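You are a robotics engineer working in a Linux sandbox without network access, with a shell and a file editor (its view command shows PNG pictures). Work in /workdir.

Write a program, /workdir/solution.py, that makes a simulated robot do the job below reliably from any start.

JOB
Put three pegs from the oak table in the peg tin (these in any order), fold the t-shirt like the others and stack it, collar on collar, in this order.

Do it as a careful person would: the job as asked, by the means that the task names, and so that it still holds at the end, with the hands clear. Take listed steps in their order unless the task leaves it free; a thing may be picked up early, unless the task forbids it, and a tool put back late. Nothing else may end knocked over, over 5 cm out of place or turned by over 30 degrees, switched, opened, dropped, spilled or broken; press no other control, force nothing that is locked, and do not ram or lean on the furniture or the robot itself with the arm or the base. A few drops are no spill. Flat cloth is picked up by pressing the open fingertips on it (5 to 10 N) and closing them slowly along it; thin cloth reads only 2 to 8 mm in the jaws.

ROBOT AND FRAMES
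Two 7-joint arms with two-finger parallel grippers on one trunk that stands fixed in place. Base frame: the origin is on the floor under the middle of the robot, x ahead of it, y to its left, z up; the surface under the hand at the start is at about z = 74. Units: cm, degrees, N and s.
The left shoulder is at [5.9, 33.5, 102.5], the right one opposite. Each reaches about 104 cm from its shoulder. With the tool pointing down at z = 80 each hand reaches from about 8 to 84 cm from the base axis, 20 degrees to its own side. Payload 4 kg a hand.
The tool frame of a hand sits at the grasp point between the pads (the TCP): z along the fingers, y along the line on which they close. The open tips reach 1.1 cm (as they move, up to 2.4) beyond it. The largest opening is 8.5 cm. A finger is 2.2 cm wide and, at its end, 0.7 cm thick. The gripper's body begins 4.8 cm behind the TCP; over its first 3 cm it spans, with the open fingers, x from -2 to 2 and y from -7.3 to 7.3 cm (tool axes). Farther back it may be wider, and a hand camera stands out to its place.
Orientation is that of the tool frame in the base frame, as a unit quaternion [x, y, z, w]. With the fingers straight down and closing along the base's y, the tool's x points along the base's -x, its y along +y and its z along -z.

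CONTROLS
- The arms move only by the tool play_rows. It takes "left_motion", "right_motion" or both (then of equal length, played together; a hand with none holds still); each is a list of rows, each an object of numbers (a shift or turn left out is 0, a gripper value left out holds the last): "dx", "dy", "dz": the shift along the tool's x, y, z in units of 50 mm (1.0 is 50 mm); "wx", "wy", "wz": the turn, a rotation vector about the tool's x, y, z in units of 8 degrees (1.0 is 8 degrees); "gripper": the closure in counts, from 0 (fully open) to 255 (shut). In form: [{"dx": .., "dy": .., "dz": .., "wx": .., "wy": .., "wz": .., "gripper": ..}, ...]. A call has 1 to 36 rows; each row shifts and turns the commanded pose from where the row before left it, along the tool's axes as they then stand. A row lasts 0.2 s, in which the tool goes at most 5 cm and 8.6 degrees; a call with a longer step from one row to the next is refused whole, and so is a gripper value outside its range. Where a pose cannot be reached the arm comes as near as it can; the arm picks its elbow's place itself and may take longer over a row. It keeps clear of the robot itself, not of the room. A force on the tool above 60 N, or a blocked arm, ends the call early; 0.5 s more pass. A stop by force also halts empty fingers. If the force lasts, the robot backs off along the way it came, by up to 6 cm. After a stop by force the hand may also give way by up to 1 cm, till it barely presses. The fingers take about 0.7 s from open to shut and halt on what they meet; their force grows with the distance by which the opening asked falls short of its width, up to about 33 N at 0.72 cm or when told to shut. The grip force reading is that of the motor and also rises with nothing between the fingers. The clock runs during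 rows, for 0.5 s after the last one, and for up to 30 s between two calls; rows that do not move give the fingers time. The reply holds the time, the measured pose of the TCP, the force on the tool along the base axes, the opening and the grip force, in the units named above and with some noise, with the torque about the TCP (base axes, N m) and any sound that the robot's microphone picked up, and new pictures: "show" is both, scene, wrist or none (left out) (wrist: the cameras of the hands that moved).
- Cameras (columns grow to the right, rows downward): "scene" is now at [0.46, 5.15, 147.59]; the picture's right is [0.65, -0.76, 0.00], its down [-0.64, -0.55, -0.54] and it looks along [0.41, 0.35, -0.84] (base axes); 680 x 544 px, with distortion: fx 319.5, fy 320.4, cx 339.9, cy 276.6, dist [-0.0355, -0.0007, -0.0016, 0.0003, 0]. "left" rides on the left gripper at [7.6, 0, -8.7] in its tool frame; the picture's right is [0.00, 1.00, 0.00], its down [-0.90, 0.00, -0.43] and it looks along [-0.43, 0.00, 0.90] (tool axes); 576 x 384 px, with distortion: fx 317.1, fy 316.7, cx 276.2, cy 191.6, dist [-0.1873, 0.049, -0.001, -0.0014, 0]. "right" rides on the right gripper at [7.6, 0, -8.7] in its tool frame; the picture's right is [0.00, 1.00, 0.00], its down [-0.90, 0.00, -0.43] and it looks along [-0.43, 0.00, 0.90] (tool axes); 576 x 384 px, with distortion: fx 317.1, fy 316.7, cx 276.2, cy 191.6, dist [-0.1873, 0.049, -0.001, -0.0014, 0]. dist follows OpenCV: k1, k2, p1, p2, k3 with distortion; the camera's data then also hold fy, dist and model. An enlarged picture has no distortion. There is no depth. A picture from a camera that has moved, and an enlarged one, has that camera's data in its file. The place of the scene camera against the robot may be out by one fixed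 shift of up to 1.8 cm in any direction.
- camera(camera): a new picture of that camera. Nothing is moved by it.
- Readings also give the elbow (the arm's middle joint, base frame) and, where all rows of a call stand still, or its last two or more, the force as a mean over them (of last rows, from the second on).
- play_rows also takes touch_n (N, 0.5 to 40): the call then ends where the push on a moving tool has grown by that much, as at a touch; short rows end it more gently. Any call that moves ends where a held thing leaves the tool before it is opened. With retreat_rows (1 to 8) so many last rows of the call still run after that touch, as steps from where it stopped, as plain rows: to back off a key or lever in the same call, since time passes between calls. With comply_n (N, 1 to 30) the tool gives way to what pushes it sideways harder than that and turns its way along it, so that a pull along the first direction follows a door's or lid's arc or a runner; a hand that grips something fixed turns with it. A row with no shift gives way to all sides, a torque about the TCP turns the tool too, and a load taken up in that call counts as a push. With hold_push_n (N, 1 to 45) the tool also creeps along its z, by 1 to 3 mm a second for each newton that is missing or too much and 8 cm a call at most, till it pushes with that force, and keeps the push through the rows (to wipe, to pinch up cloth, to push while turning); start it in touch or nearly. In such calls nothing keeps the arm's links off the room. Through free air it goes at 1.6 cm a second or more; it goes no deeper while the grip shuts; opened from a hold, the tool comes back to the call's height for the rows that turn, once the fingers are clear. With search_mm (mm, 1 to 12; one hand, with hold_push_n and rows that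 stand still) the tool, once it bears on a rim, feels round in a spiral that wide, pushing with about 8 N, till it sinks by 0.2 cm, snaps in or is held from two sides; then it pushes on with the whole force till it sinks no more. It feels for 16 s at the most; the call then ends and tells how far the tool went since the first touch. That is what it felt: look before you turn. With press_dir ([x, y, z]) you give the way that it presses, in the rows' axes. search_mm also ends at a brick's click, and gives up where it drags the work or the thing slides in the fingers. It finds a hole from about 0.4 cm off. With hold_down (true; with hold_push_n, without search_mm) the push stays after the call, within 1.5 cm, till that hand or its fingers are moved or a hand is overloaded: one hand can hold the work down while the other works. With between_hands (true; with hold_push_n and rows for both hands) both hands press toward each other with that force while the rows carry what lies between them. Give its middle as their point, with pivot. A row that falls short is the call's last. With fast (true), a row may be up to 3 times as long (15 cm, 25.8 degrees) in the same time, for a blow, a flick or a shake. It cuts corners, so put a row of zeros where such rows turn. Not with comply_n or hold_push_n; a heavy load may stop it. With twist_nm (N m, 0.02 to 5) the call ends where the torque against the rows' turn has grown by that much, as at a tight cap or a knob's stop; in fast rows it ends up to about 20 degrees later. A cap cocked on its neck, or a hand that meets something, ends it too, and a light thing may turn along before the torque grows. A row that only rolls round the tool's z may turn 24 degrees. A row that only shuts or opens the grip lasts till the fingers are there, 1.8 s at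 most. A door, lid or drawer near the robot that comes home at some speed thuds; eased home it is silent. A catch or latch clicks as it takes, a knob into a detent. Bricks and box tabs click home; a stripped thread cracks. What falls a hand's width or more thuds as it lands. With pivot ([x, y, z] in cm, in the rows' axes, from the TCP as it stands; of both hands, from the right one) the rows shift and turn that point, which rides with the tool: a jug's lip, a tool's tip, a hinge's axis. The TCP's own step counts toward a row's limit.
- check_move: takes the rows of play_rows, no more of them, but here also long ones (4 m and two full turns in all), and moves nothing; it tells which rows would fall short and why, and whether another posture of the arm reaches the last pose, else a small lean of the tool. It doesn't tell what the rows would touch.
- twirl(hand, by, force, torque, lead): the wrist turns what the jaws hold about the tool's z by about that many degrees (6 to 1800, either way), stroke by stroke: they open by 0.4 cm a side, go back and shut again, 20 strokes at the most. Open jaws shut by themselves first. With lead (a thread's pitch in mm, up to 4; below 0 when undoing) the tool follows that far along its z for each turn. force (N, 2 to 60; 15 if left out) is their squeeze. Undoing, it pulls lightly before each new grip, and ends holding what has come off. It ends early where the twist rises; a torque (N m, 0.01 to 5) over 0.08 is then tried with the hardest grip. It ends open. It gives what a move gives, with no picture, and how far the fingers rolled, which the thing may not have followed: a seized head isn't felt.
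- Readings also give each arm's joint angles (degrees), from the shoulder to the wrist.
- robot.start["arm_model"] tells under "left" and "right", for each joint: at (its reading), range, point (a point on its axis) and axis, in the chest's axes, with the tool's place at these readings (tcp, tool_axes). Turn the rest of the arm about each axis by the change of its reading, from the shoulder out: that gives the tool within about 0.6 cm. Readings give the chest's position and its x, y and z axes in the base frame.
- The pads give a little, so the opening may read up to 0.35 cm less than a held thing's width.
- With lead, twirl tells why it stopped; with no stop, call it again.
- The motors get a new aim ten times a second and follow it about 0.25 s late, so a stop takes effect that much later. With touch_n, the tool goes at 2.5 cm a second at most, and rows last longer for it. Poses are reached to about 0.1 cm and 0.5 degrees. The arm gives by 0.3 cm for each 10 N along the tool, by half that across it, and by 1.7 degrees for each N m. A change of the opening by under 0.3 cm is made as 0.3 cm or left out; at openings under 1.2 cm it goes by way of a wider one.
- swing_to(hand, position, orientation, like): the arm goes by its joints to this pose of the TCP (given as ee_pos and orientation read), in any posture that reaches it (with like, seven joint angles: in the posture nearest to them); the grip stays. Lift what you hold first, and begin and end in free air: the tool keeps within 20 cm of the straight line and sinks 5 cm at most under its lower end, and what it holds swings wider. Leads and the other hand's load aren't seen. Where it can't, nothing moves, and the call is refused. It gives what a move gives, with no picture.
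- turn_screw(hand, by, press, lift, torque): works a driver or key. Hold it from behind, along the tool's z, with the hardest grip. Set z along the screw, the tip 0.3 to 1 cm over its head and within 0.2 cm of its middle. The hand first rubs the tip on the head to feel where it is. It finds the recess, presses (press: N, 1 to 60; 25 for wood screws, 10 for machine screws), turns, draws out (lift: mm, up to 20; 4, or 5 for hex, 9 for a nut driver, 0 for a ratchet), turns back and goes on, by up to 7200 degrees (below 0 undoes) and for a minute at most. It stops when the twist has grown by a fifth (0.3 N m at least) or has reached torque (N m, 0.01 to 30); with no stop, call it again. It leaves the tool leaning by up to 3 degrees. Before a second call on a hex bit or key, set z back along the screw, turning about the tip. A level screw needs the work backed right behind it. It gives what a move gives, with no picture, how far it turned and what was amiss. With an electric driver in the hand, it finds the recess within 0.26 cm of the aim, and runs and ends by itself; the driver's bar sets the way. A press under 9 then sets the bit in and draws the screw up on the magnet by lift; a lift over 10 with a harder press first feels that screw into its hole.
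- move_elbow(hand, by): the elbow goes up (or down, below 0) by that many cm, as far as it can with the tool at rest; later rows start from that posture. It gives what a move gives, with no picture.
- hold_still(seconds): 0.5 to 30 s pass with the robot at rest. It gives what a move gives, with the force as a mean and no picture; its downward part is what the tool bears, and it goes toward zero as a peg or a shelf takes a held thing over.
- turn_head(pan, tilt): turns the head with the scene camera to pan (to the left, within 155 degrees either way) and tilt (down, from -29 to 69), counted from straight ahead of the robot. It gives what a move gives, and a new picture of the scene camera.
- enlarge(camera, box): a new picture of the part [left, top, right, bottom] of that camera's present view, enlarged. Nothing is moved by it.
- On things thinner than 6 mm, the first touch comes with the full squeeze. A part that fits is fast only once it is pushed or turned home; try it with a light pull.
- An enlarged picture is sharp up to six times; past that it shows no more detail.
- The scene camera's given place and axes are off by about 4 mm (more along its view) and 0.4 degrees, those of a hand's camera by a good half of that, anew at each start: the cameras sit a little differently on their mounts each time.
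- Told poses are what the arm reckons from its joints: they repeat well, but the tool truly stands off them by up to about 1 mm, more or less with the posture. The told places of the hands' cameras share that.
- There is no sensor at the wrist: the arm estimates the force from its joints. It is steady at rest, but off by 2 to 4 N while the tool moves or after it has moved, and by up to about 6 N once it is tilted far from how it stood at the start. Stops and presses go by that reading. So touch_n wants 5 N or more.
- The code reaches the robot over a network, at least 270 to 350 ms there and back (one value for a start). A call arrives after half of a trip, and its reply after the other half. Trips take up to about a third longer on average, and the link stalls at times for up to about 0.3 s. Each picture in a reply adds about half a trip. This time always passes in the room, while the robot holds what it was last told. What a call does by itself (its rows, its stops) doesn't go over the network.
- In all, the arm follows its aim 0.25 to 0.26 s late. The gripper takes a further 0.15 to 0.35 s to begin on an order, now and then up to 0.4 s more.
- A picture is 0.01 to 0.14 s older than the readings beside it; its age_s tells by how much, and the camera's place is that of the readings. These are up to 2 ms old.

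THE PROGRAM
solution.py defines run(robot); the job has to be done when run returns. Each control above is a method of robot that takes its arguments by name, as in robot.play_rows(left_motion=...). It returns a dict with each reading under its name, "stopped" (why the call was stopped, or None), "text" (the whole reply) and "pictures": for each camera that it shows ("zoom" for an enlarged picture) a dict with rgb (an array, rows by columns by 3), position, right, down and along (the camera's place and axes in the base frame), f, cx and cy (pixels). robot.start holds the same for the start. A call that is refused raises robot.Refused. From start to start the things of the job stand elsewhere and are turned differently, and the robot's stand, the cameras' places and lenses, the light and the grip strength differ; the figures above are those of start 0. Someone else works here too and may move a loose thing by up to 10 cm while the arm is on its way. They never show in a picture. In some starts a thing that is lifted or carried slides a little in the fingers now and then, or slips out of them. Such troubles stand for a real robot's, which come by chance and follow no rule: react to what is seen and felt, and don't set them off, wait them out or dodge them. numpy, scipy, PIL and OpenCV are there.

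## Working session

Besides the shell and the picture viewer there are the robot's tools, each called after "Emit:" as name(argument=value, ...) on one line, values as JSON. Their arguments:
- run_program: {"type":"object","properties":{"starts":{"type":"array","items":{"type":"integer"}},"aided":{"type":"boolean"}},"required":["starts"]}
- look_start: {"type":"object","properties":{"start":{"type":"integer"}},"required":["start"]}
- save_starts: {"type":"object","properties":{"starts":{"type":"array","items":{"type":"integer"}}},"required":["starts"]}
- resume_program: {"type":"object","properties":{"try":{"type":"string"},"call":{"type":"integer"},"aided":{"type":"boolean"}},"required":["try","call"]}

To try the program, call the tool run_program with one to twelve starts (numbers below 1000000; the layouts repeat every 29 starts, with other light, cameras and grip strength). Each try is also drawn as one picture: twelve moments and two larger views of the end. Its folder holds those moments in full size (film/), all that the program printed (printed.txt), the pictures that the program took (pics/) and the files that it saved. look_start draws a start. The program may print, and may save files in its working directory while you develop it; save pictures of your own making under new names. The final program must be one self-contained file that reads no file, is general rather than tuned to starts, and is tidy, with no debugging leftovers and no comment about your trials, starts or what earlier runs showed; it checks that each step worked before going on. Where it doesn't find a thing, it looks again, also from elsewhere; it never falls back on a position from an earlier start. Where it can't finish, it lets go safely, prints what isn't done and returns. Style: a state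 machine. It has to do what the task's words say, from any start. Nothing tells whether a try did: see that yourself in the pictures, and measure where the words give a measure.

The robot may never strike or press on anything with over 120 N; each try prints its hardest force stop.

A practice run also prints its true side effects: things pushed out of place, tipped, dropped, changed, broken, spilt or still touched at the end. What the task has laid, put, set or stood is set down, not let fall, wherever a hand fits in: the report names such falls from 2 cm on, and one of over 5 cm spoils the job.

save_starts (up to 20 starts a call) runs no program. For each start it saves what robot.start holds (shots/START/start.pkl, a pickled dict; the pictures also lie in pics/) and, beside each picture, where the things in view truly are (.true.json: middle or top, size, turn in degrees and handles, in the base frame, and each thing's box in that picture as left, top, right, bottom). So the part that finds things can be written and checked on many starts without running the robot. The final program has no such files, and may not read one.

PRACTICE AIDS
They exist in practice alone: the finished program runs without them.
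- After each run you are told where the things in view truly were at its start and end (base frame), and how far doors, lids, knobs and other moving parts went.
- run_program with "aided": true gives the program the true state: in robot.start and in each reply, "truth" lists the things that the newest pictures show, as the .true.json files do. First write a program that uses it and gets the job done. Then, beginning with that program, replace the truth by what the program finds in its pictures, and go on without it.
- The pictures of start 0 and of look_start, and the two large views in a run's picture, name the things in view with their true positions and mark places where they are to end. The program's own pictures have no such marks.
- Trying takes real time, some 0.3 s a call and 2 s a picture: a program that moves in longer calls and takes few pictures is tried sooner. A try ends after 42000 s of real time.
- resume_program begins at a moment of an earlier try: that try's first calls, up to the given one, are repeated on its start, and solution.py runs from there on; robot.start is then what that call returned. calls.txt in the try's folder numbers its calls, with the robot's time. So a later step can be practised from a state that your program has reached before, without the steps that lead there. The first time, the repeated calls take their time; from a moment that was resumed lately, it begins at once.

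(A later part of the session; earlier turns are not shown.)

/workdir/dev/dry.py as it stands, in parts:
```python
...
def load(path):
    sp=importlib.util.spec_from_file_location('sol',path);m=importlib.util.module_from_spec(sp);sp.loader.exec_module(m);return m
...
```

View /workdir/tmp/a.png

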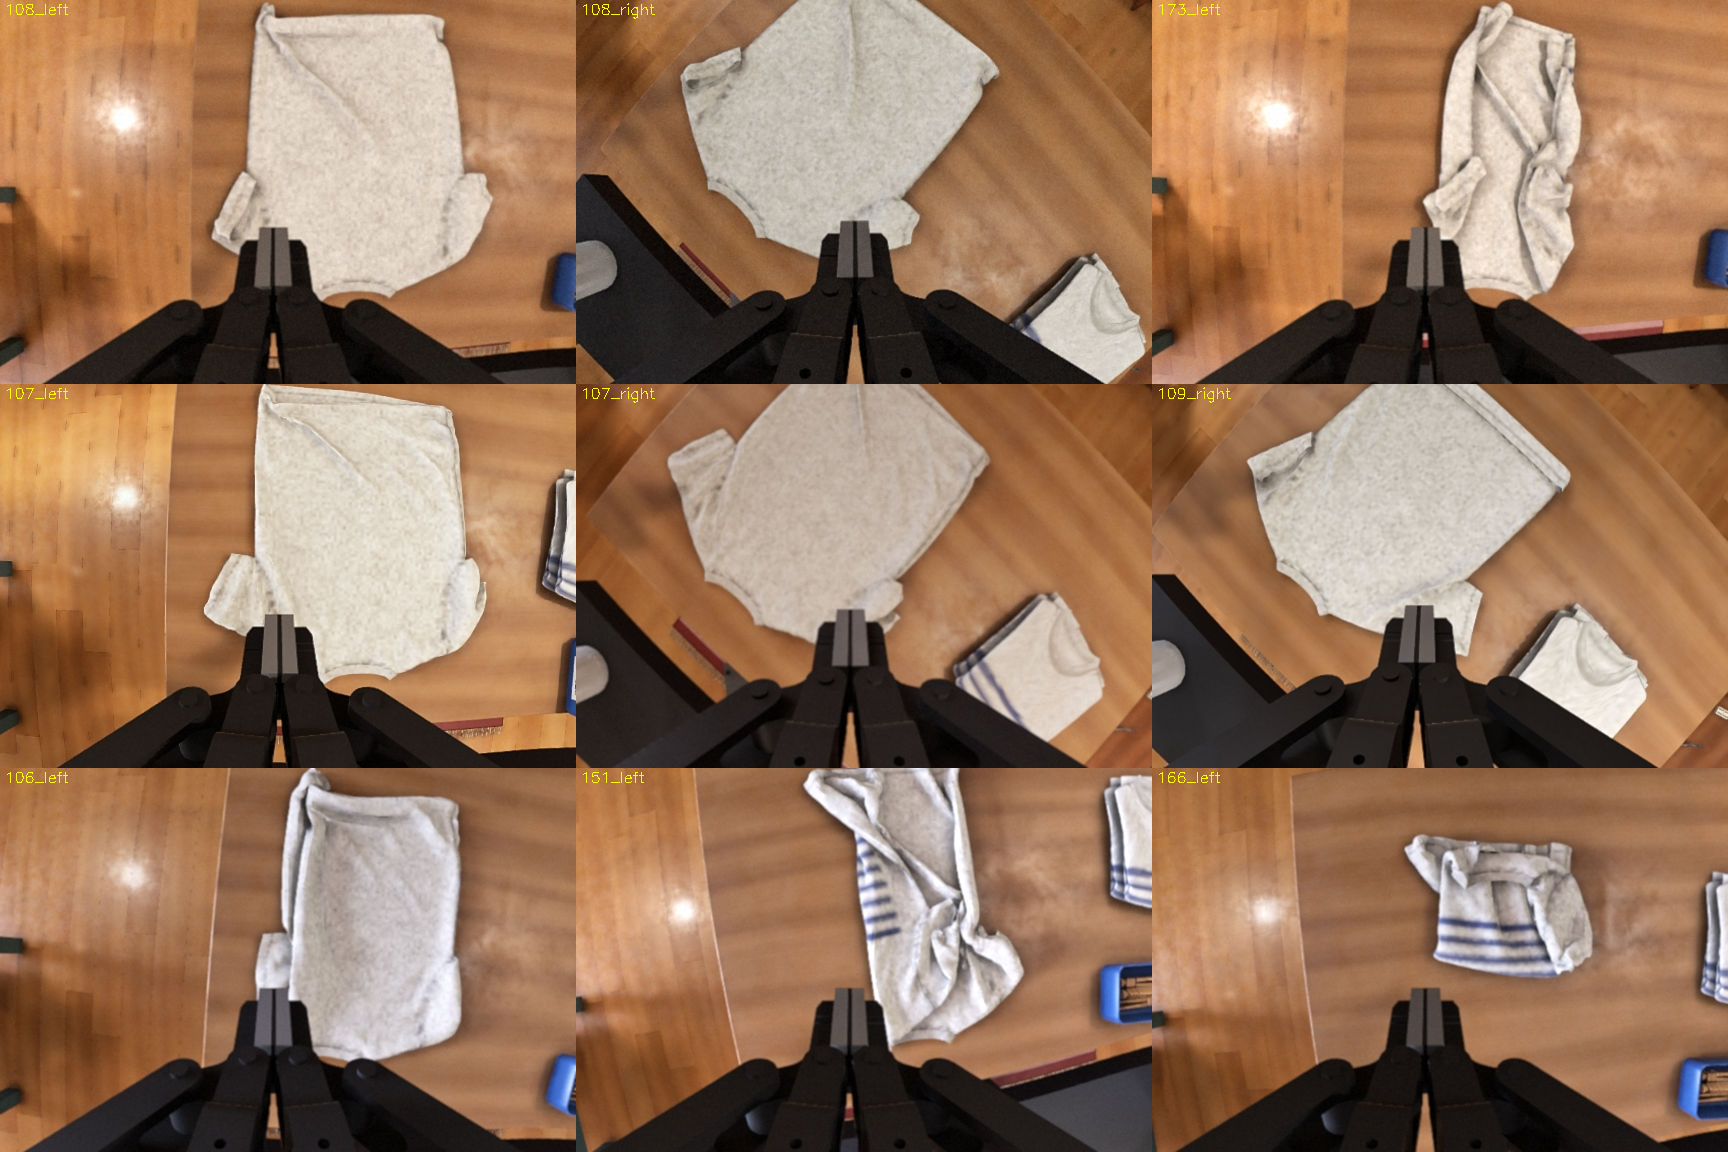

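```bash
cd /workdir && for s in 19 20 16 21 17 7; do echo == $s; grep -E "hold_push_n|SHIRT [A-H]|PAIR|MISS" runs/008_start$s/log.txt | sed -E 's/ j3=[-0-9]+//g; s/play_rows[0-9]+ \[.hold_push_n.\] //; s/^  SHIRT ([A-Z0-9a-z]+) .*/   -> \1/; s/ real=[0-9]+//; s/F\[[^]]*, ([-0-9.]+)\]/F\1/g' | tr '\n' ' ' | sed 's/#/\n#/g' | cut -c1-140; echo; done; python - <<'E'
import pickle
d=pickle.load(open('/workdir/runs/008_start17/st080.pkl','rb'))
print([t for t in d['truth'] if 'shirt' in t['name']])
E
```

```text
== 19

#43 t=120.7 l:[57.5, 3.0, 74.5] ln0 F6.4 o0.18     -> A PAIR 4 3 
#53 t=150.2 l:[47.1, 42.2, 74.5] ln0 F7.5 o0.41 r:[49.4, -2.5, 74.7] ln1 F7.7 o0.52     -> B43 PAIR 1 4 
#64 t=187.8 l:[71.9, 42.2, 74.5] ln0 F7.5 o0.44 r:[52.7, 13.1, 74.2] ln1 F7.3 o0.37     -> B14 
#75 t=222.3 l:[74.5, 2.7, 74.6] ln9 F6.7 o0.44 r:[44.6, -3.3, 74.2] ln1 F7.4 o0.3     -> D 
#90 t=269.1 l:[42.6, 39.5, 74.5] ln0 F6.2 o0.37     -> E 
#99 t=294.4 l:[44.2, 5.4, 74.4] ln1 F8.2 o0.81     -> E 
#108 t=321.0 l:[44.4, 37.5, 74.5] ln0 F7.0 o0.41     -> F 
#117 t=342.9 l:[75.4, 31.3, 74.4] ln0 F6.7 o0.44     -> F 
#126 t=367.1 l:[43.8, 3.7, 74.4] ln0 F7.0 o0.48     -> F 
#135 t=390.3 l:[66.2, 4.3, 74.4] ln0 F6.8 o0.37     -> F 
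#148 t=434.1 l:[33.6, 31.7, 74.4] ln5 F7.3 o0.44 r:[31.2, 15.6, 74.5] ln0 F7.1 o0.33     -> G 

== 20

#43 t=122.5 l:[52.4, 5.5, 74.2] ln0 F6.0 o0.4     -> A PAIR 4 2 
#53 t=156.4 l:[47.4, 42.1, 74.3] ln0 F8.2 o0.51 r:[45.7, -3.7, 74.2] ln0 F7.1 o0.35     -> B42 PAIR 3 4 
#64 t=193.4 l:[70.1, 46.5, 74.5] ln0 F7.2 o0.45 r:[41.7, 10.5, 74.2] ln0 F6.6 o0.45     -> B34 
#75 t=231.6 l:[43.5, 36.7, 74.2] ln0 F8.8 o0.51 r:[41.8, 4.7, 74.3] ln0 F6.2 o0.19     -> D 
#90 t=281.0 l:[43.7, 43.5, 74.4] ln0 F6.8 o0.56     -> E 
#99 t=306.3 l:[79.1, 31.5, 74.4] ln7 F7.1 o0.51     -> F 
#108 t=331.9 l:[53.2, 42.1, 74.4] ln0 F6.4 o0.4     -> F 
#117 t=358.2 l:[72.6, 4.3, 74.3] ln6 F6.5 o0.4     -> F 
#126 t=386.3 l:[47.2, 4.1, 74.2] ln0 F7.1 o0.56     -> F 
#139 t=425.8 l:[77.9, 25.4, 74.2] ln5 F6.9 o0.0 r:[74.1, 10.0, 74.4] ln19 F8.3 o0.0  MISS 
#148 t=452.2 l:[78.1, 25.3, 74.3] ln6 F7.3 o0.16 r:[73.9, 10.1, 74.5] ln20 F7.0 o0.0  MISS 

== 16

#43 t=114.9 l:[54.7, -1.1, 74.3] ln0 F7.7 o0.32     -> A PAIR 4 3 
#52 t=143.3 l:[46.1, 43.5, 74.3] ln1 F6.4 o0.48 r:[45.6, -1.5, 74.4] ln1 F7.4 o0.67     -> B43 PAIR 1 4 
#63 t=176.2 l:[72.5, 41.9, 74.3] ln1 F7.1 o0.64 r:[54.0, 12.9, 74.3] ln0 F7.2 o0.56     -> B14 
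#74 t=211.9 l:[70.7, 2.8, 74.3] ln4 F6.6 o0.48 r:[46.3, -1.2, 74.3] ln1 F7.8 o0.45     -> D 
#89 t=256.5 l:[43.0, 36.5, 74.2] ln1 F7.1 o0.32     -> E 
#98 t=280.6 l:[45.7, 7.4, 74.5] ln0 F7.0 o0.64     -> E 
#107 t=307.2 l:[46.5, 40.2, 74.2] ln1 F7.7 o0.56 r:[74.0, 25.4, 74.9] ln36 F7.4 o0.4     -> F2 
#116 t=335.9 l:[73.4, 2.5, 74.3] ln8 F7.1 o0.51 r:[45.1, 0.8, 74.5] ln0 F6.9 o0.67     -> F2 
#129 t=376.4 l:[34.3, 23.2, 74.3] ln2 F5.4 o0.35 r:[33.7, 6.9, 74.2] ln0 F7.1 o0.32     -> G 

== 21

#55 t=150.4 l:[58.6, 5.4, 74.3] ln1 F6.7 o0.33     -> A PAIR 4 3 
#65 t=185.3 l:[47.7, 43.2, 74.4] ln0 F7.2 o0.27 r:[50.5, -2.5, 74.3] ln1 F6.7 o0.6     -> B43 

== 17

#43 t=120.0 l:[62.4, 4.2, 74.3] ln0 F6.9 o0.29     -> A PAIR 4 2 
#52 t=145.4 l:[46.7, 42.5, 74.5] ln0 F7.4 o0.48 r:[49.4, -2.9, 74.5] ln1 F7.7 o0.68     -> B42 PAIR 1 4 
#63 t=179.5 l:[74.8, 42.6, 74.5] ln1 F6.3 o0.43 r:[54.1, 13.9, 74.2] ln0 F6.8 o0.36     -> B14 
#74 t=217.3 l:[77.7, 2.3, 74.6] ln15 F6.4 o0.4 r:[48.7, -3.4, 74.2] ln1 F7.0 o0.32     -> D 
#89 t=262.1 l:[46.2, 42.8, 74.2] ln1 F7.0 o0.43     -> E 
#98 t=288.2 l:[47.3, 2.3, 74.4] ln0 F7.2 o0.43     -> E 
#107 t=311.9 l:[50.0, 44.6, 74.1] ln0 F7.1 o4.0 r:[80.9, 33.9, 74.9] ln55 F3.2 o4.0     -> F2 
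#117 t=341.6 l:[74.5, 6.6, 74.3] ln7 F7.2 o0.36 r:[46.8, 6.0, 74.3] ln0 F6.8 o0.4     -> F2 
#131 t=387.9 l:[80.4, 28.2, 74.5] ln9 F7.7 o0.43 r:[76.6, 12.4, 74.4] ln25 F7.1 o0.0  MISS 
#140 t=418.3 l:[80.4, 28.2, 74.5] ln9 F6.5 o0.68 r:[76.6, 12.1, 74.5] ln26 F7.2 o0.0  MISS 

== 7

#43 t=129.2 l:[59.1, 0.7, 74.4] ln0 F6.8 o0.32     -> A PAIR 4 2 
#53 t=161.8 l:[47.4, 42.5, 74.4] ln1 F6.6 o0.36 r:[43.9, -0.9, 74.3] ln0 F6.7 o0.44     -> B42 PAIR 3 4 
#64 t=198.3 l:[69.1, 44.6, 74.5] ln0 F7.2 o0.48 r:[44.6, 12.2, 74.2] ln0 F7.0 o0.4     -> B34 
#75 t=236.5 l:[43.0, 36.6, 74.3] ln0 F6.9 o0.4 r:[42.8, 4.9, 74.2] ln0 F7.9 o0.28     -> D 
#90 t=287.4 l:[42.9, 39.3, 74.2] ln0 F7.0 o0.28     -> E 
#99 t=312.6 l:[40.8, 2.8, 74.2] ln0 F7.9 o0.28     -> E 
#108 t=339.0 l:[44.9, 41.8, 74.3] ln0 F7.0 o0.4     -> F 
#117 t=363.1 l:[68.9, 34.7, 74.4] ln0 F7.1 o0.24     -> F 
#126 t=389.9 l:[38.1, 5.2, 74.2] ln0 F7.1 o0.36     -> F 
#135 t=417.6 l:[59.8, 8.3, 74.2] ln0 F6.9 o0.36     -> F 
#148 t=459.2 l:[34.6, 36.3, 74.5] ln4 F7.5 o0.28 r:[30.7, 20.3, 74.4] ln0 F6.6 o0.36     -> G 

[{'name': 'white t-shirt', 'centre': [58.2, 20.7, 74.5], 'corners': [[41.0, 3.6, 75.6], [80.1, 4.5, 74.7], [83.6, 36.7, 74.4], [45.5, 44.9, 74.2]], 'top_z': 77.5, 'own_corners': [[83.6, 36.7, 74.4], [81.2, 6.1, 74.7], [50.5, 0.2, 74.1], [45.7, 44.2, 74.9]], 'lies_open': 0.9, 'neck': [36.5, 20.6, 74.2]}]
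```

```bash
cd /workdir && python - <<'E'
import cv2,numpy as np
fs=['19/pics/073','19/pics/087','19/pics/100','20/pics/073','20/pics/087','20/pics/100','7/pics/101','17/pics/099','21/pics/086']
ims=[]
for f in fs:
    im=cv2.imread(f'runs/008_start{f}_scene.png')
    if im is None: print(f);continue
    im=im[0:440,0:520];cv2.putText(im,f,(4,14),0,.5,(0,255,255),1);ims.append(im)
while len(ims)%3: ims.append(ims[0]*0)
cv2.imwrite('tmp/a.png',np.vstack([np.hstack(ims[i:i+3]) for i in range(0,len(ims),3)]))
E
ls runs/008_start21/pics | grep png | tr '\n' ' '; tail -32 runs/008_start21/log.txt | head -14 | cut -c1-260
```

```text
17/pics/099
000_left.png 000_right.png 000_scene.png 005_scene.png 006_scene.png 007_left.png 007_scene.png 010_left.png 020_scene.png 021_left.png 021_scene.png 025_left.png 035_scene.png 036_left.png 036_scene.png 039_left.png 050_scene.png 051_left.png 051_scene.png 054_left.png 064_scene.png 065_scene.png 066_zoom.png 077_scene.png 078_zoom.png 086_scene.png 091_scene.png 092_zoom.png 096_scene.png 097_zoom.png #52 play_rows15 ['fast'] t=142.9 real=326 l:[58.6, 5.6, 89.9] ln0 j3=-34 F[0.1, 0.4, 0.4] o2.97 
#53 play_rows4 [] t=144.5 real=332 l:[58.4, 5.1, 76.3] ln0 j3=-32 F[0.3, 1.1, 1.5] o2.97 
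#54 play_rows3 ['touch_n'] t=146.7 real=366 l:[58.5, 5.3, 74.3] ln0 j3=-30 F[-0.3, -0.2, 3.0] o3.0 stopped in row 3 (left hand): the force on the tool changed by as much
#55 play_rows7 ['hold_push_n'] t=150.4 real=470 l:[58.6, 5.4, 74.3] ln1 j3=-30 F[0.1, 0.6, 6.7] o0.33 
#56 play_rows36 [] t=159.8 real=770 l:[45.8, 44.9, 74.6] ln1 j3=-15 F[0.0, 0.0, 1.1] o3.51 
#57 play_rows3 [] t=161.4 real=807 l:[45.9, 44.9, 82.5] ln1 j3=-20 F[0.2, 0.6, 0.8] o3.51 
#58 play_rows1 ['fast'] t=162.7 real=810 l:[45.9, 44.9, 88.0] ln0 j3=-22 F[0.7, -0.1, -0.3] o3.51 
#59 play_rows9 ['fast'] t=166.1 real=818 l:[20.2, 76.6, 103.9] ln0 j3=-1 F[0.1, -0.2, 0.5] o3.51 
#60 camera
  SHIRT A [[47.5, 8.5, 77.1], [48.8, -3.5, 74.3], [50.9, -4.9, 75.4], [47.7, 45.3, 75.6]] [42.4, 18.4, 77.4] open 0.33 top 78.3 12=12.1 34=50.3 14=36.8 23=2.5 24=48.8 13=13.8 [('corners', [[35.9, 7.2, 74.2], [53.7, -4.2, 75.0], [47.7, 45.3, 75.6], [44.2, 44.9,
#61 enlarge
PAIR 4 3
#62 play_rows15 ['fast'] t=171.7 real=834 l:[47.5, 43.1, 90.1] ln0 j3=-23 F[1.0, 1.0, 1.0] o3.0 r:[50.5, -3.0, 90.0] ln0 j3=-28 F[-1.7, -0.4, 0.3] o3.0 
#63 play_rows4 [] t=174.1 real=864 l:[47.5, 43.0, 76.2] ln0 j3=-18 F[0.4, -0.4, 1.7] o3.0 r:[50.4, -2.6, 76.3] ln0 j3=-25 F[1.1, 1.3, 1.1] o3.0 [ WARN:0@0.078] global loadsave.cpp:275 findDecoder imread_('runs/008_start17/pics/099_scene.png'): can't open/read file: check file path/integrity
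```

View /workdir/tmp/a.png

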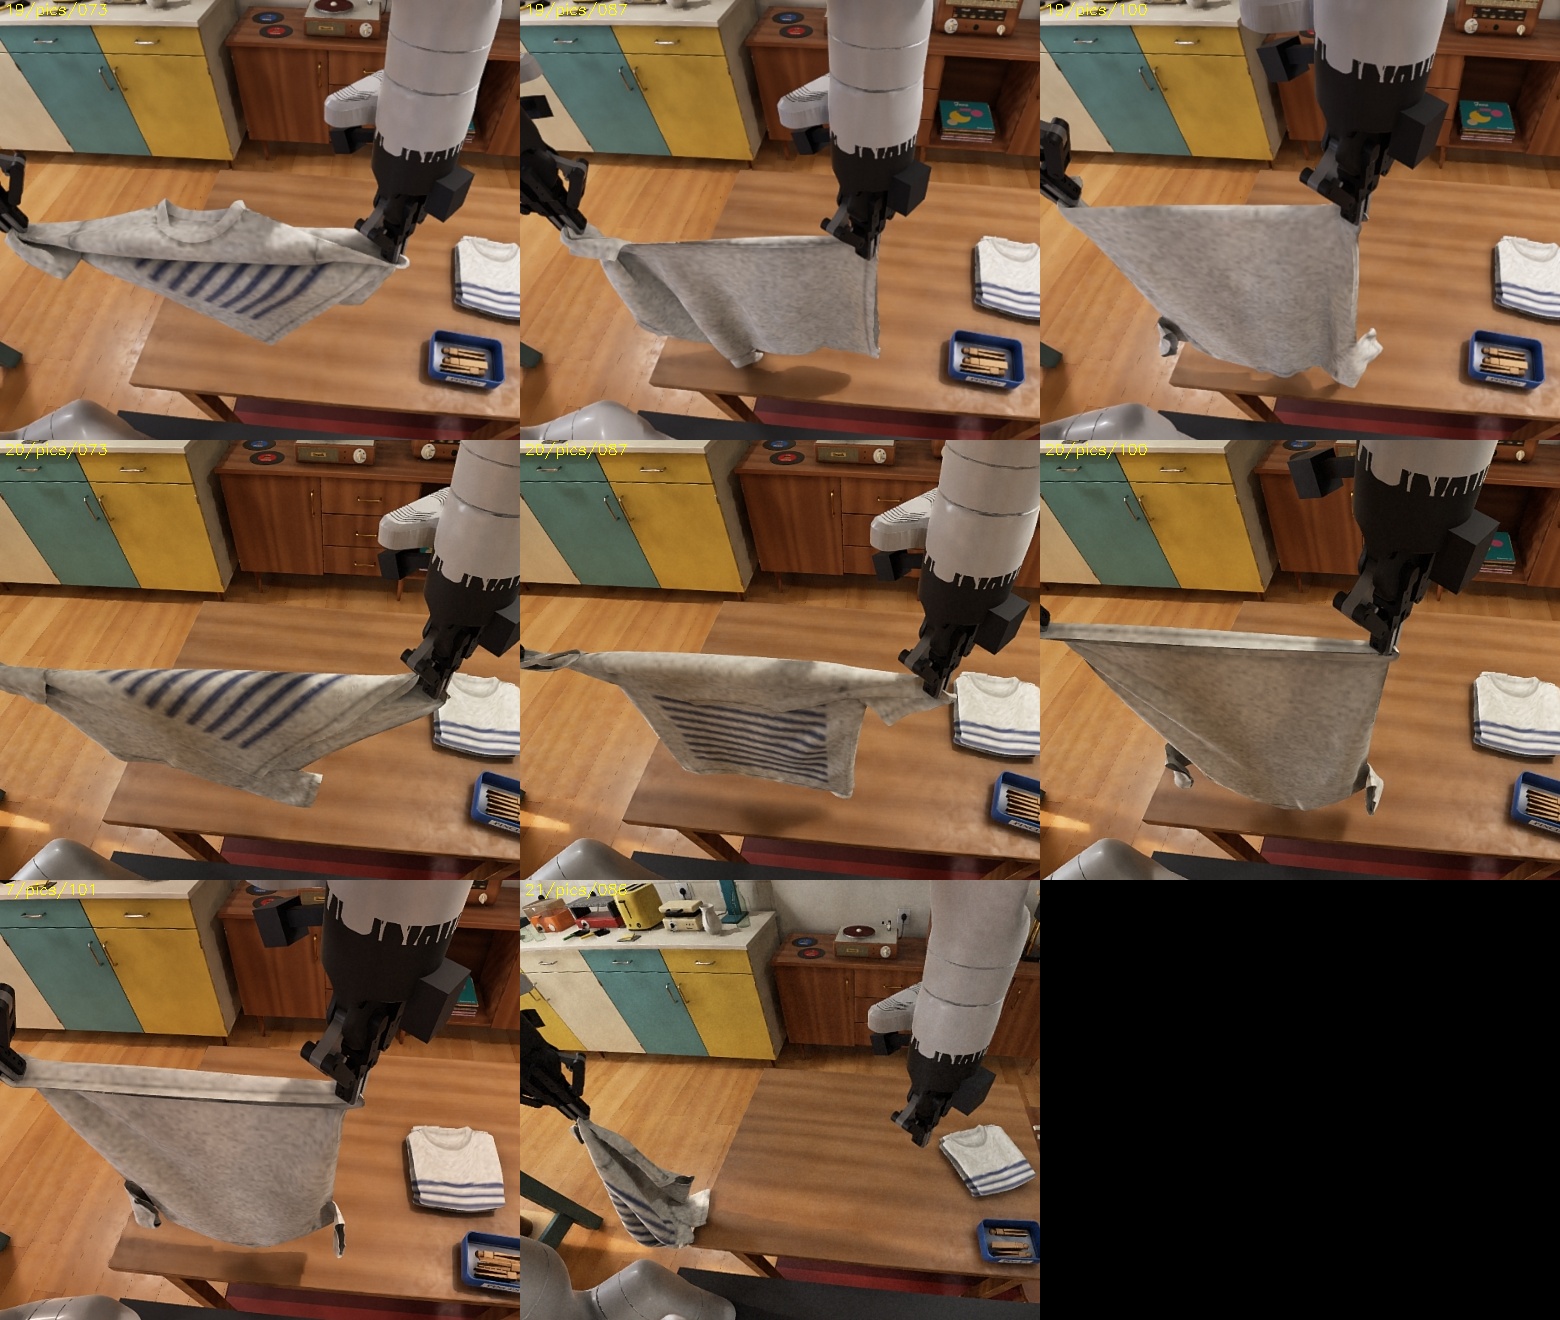

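```bash
cd /workdir && tail -20 runs/008_start21/log.txt | head -12 | cut -c1-330; grep -h "^     \[" runs/008_start*/log.txt | sed -E 's/[0-9.]+/N/g' | sort | uniq -c | sort -rn | cut -c1-400 | head -20; cat runs/008_start21/calls.txt | sed -n 84,92p | cut -c1-200
```

```text
#62 play_rows15 ['fast'] t=171.7 real=834 l:[47.5, 43.1, 90.1] ln0 j3=-23 F[1.0, 1.0, 1.0] o3.0 r:[50.5, -3.0, 90.0] ln0 j3=-28 F[-1.7, -0.4, 0.3] o3.0 
#63 play_rows4 [] t=174.1 real=864 l:[47.5, 43.0, 76.2] ln0 j3=-18 F[0.4, -0.4, 1.7] o3.0 r:[50.4, -2.6, 76.3] ln0 j3=-25 F[1.1, 1.3, 1.1] o3.0 
#64 play_rows3 ['touch_n'] t=176.3 real=937 l:[47.6, 43.1, 74.4] ln0 j3=-16 F[-0.4, 0.5, 3.7] o3.03 r:[50.5, -2.7, 74.3] ln0 j3=-24 F[2.1, 1.6, 2.0] o3.0 stopped in row 3 (left hand): the force on the tool changed by as much
#65 play_rows9 ['hold_push_n'] t=185.3 real=1577 l:[47.7, 43.2, 74.4] ln0 j3=-16 F[1.3, 0.2, 7.2] o0.27 r:[50.5, -2.5, 74.3] ln1 j3=-24 F[-0.2, 2.8, 6.7] o0.6 
#66 play_rows8 ['fast'] t=187.8 real=1753 l:[28.9, 42.2, 114.8] ln0 j3=-16 F[0.2, -0.8, -0.7] o0.27 r:[29.1, -2.0, 114.6] ln0 j3=-41 F[-0.4, -0.7, -0.1] o0.51 
#67 play_rows7 ['touch_n', 'show'] t=190.3 real=1878 l:[29.0, 46.5, 114.9] ln0 j3=-13 F[0.7, -1.1, 0.1] o0.27 r:[29.1, -6.3, 114.9] ln0 j3=-39 F[-0.8, 0.5, 0.5] o0.0 stopped in row 4 (right hand): the held thing left the tool; the comma
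  SHIRT taut 52.8 [[22.9, 59.6, 79.8], [23.5, 45.6, 74.2], [38.3, 48.1, 73.8], [29.1, 47.7, 114.7]] [32.7, 43.8, 91.6] open 0.14 top 115.9 12=14.0 34=9.2 14=13.4 23=15.0 24=6.0 13=19.2 [('corners', [[19.4, 54.9, 78.7], [29.0, 41.4, 95.8], [38.3, 47.1, 74.2], [30.9, 64.6, 79.8]])]
#68 play_rows22 [] t=196.4 real=2153 l:[72.0, 45.3, 82.8] ln0 j3=-16 F[-0.3, -0.5, 0.4] o3.48 r:[71.9, -5.4, 82.8] ln6 j3=-21 F[0.9, 0.9, 1.3] o3.48 
#69 play_rows1 ['fast'] t=197.4 real=2157 l:[72.0, 45.4, 87.9] ln1 j3=-16 F[-0.5, 0.3, -1.3] o3.48 r:[71.9, -5.4, 87.8] ln8 j3=-21 F[0.4, -0.2, -0.7] o3.48 
#70 play_rows16 ['fast'] t=201.4 real=2170 l:[20.2, 76.8, 103.9] ln1 j3=-4 F[1.2, -1.0, 0.8] o3.48 r:[20.1, -76.7, 104.2] ln1 j3=-1 F[0.7, 0.7, 0.1] o3.48 
#71 camera
  SHIRT B43 [[63.2, 40.3, 0.8], [73.8, 53.0, 0.1], [70.9, 48.5, 0.1], [82.1, 42.7, 0.7]] [63.1, 44.1, 2.8] open 0.18 top 8.3 12=16.5 34=12.6 14=19.1 23=5.4 24=13.2 13=11.2 [('corners', [[59.7, 51.2, 0.8], [64.3, 38.6, 2.3], [83.2, 40.7, 1.8], [78.6, 51.8, 2.7]])]
      1      ['right hand out of reach, approached as far as the arm can: row N (row N: joint N at its end (N is at the shoulder); short by N cm and N degrees)']
```

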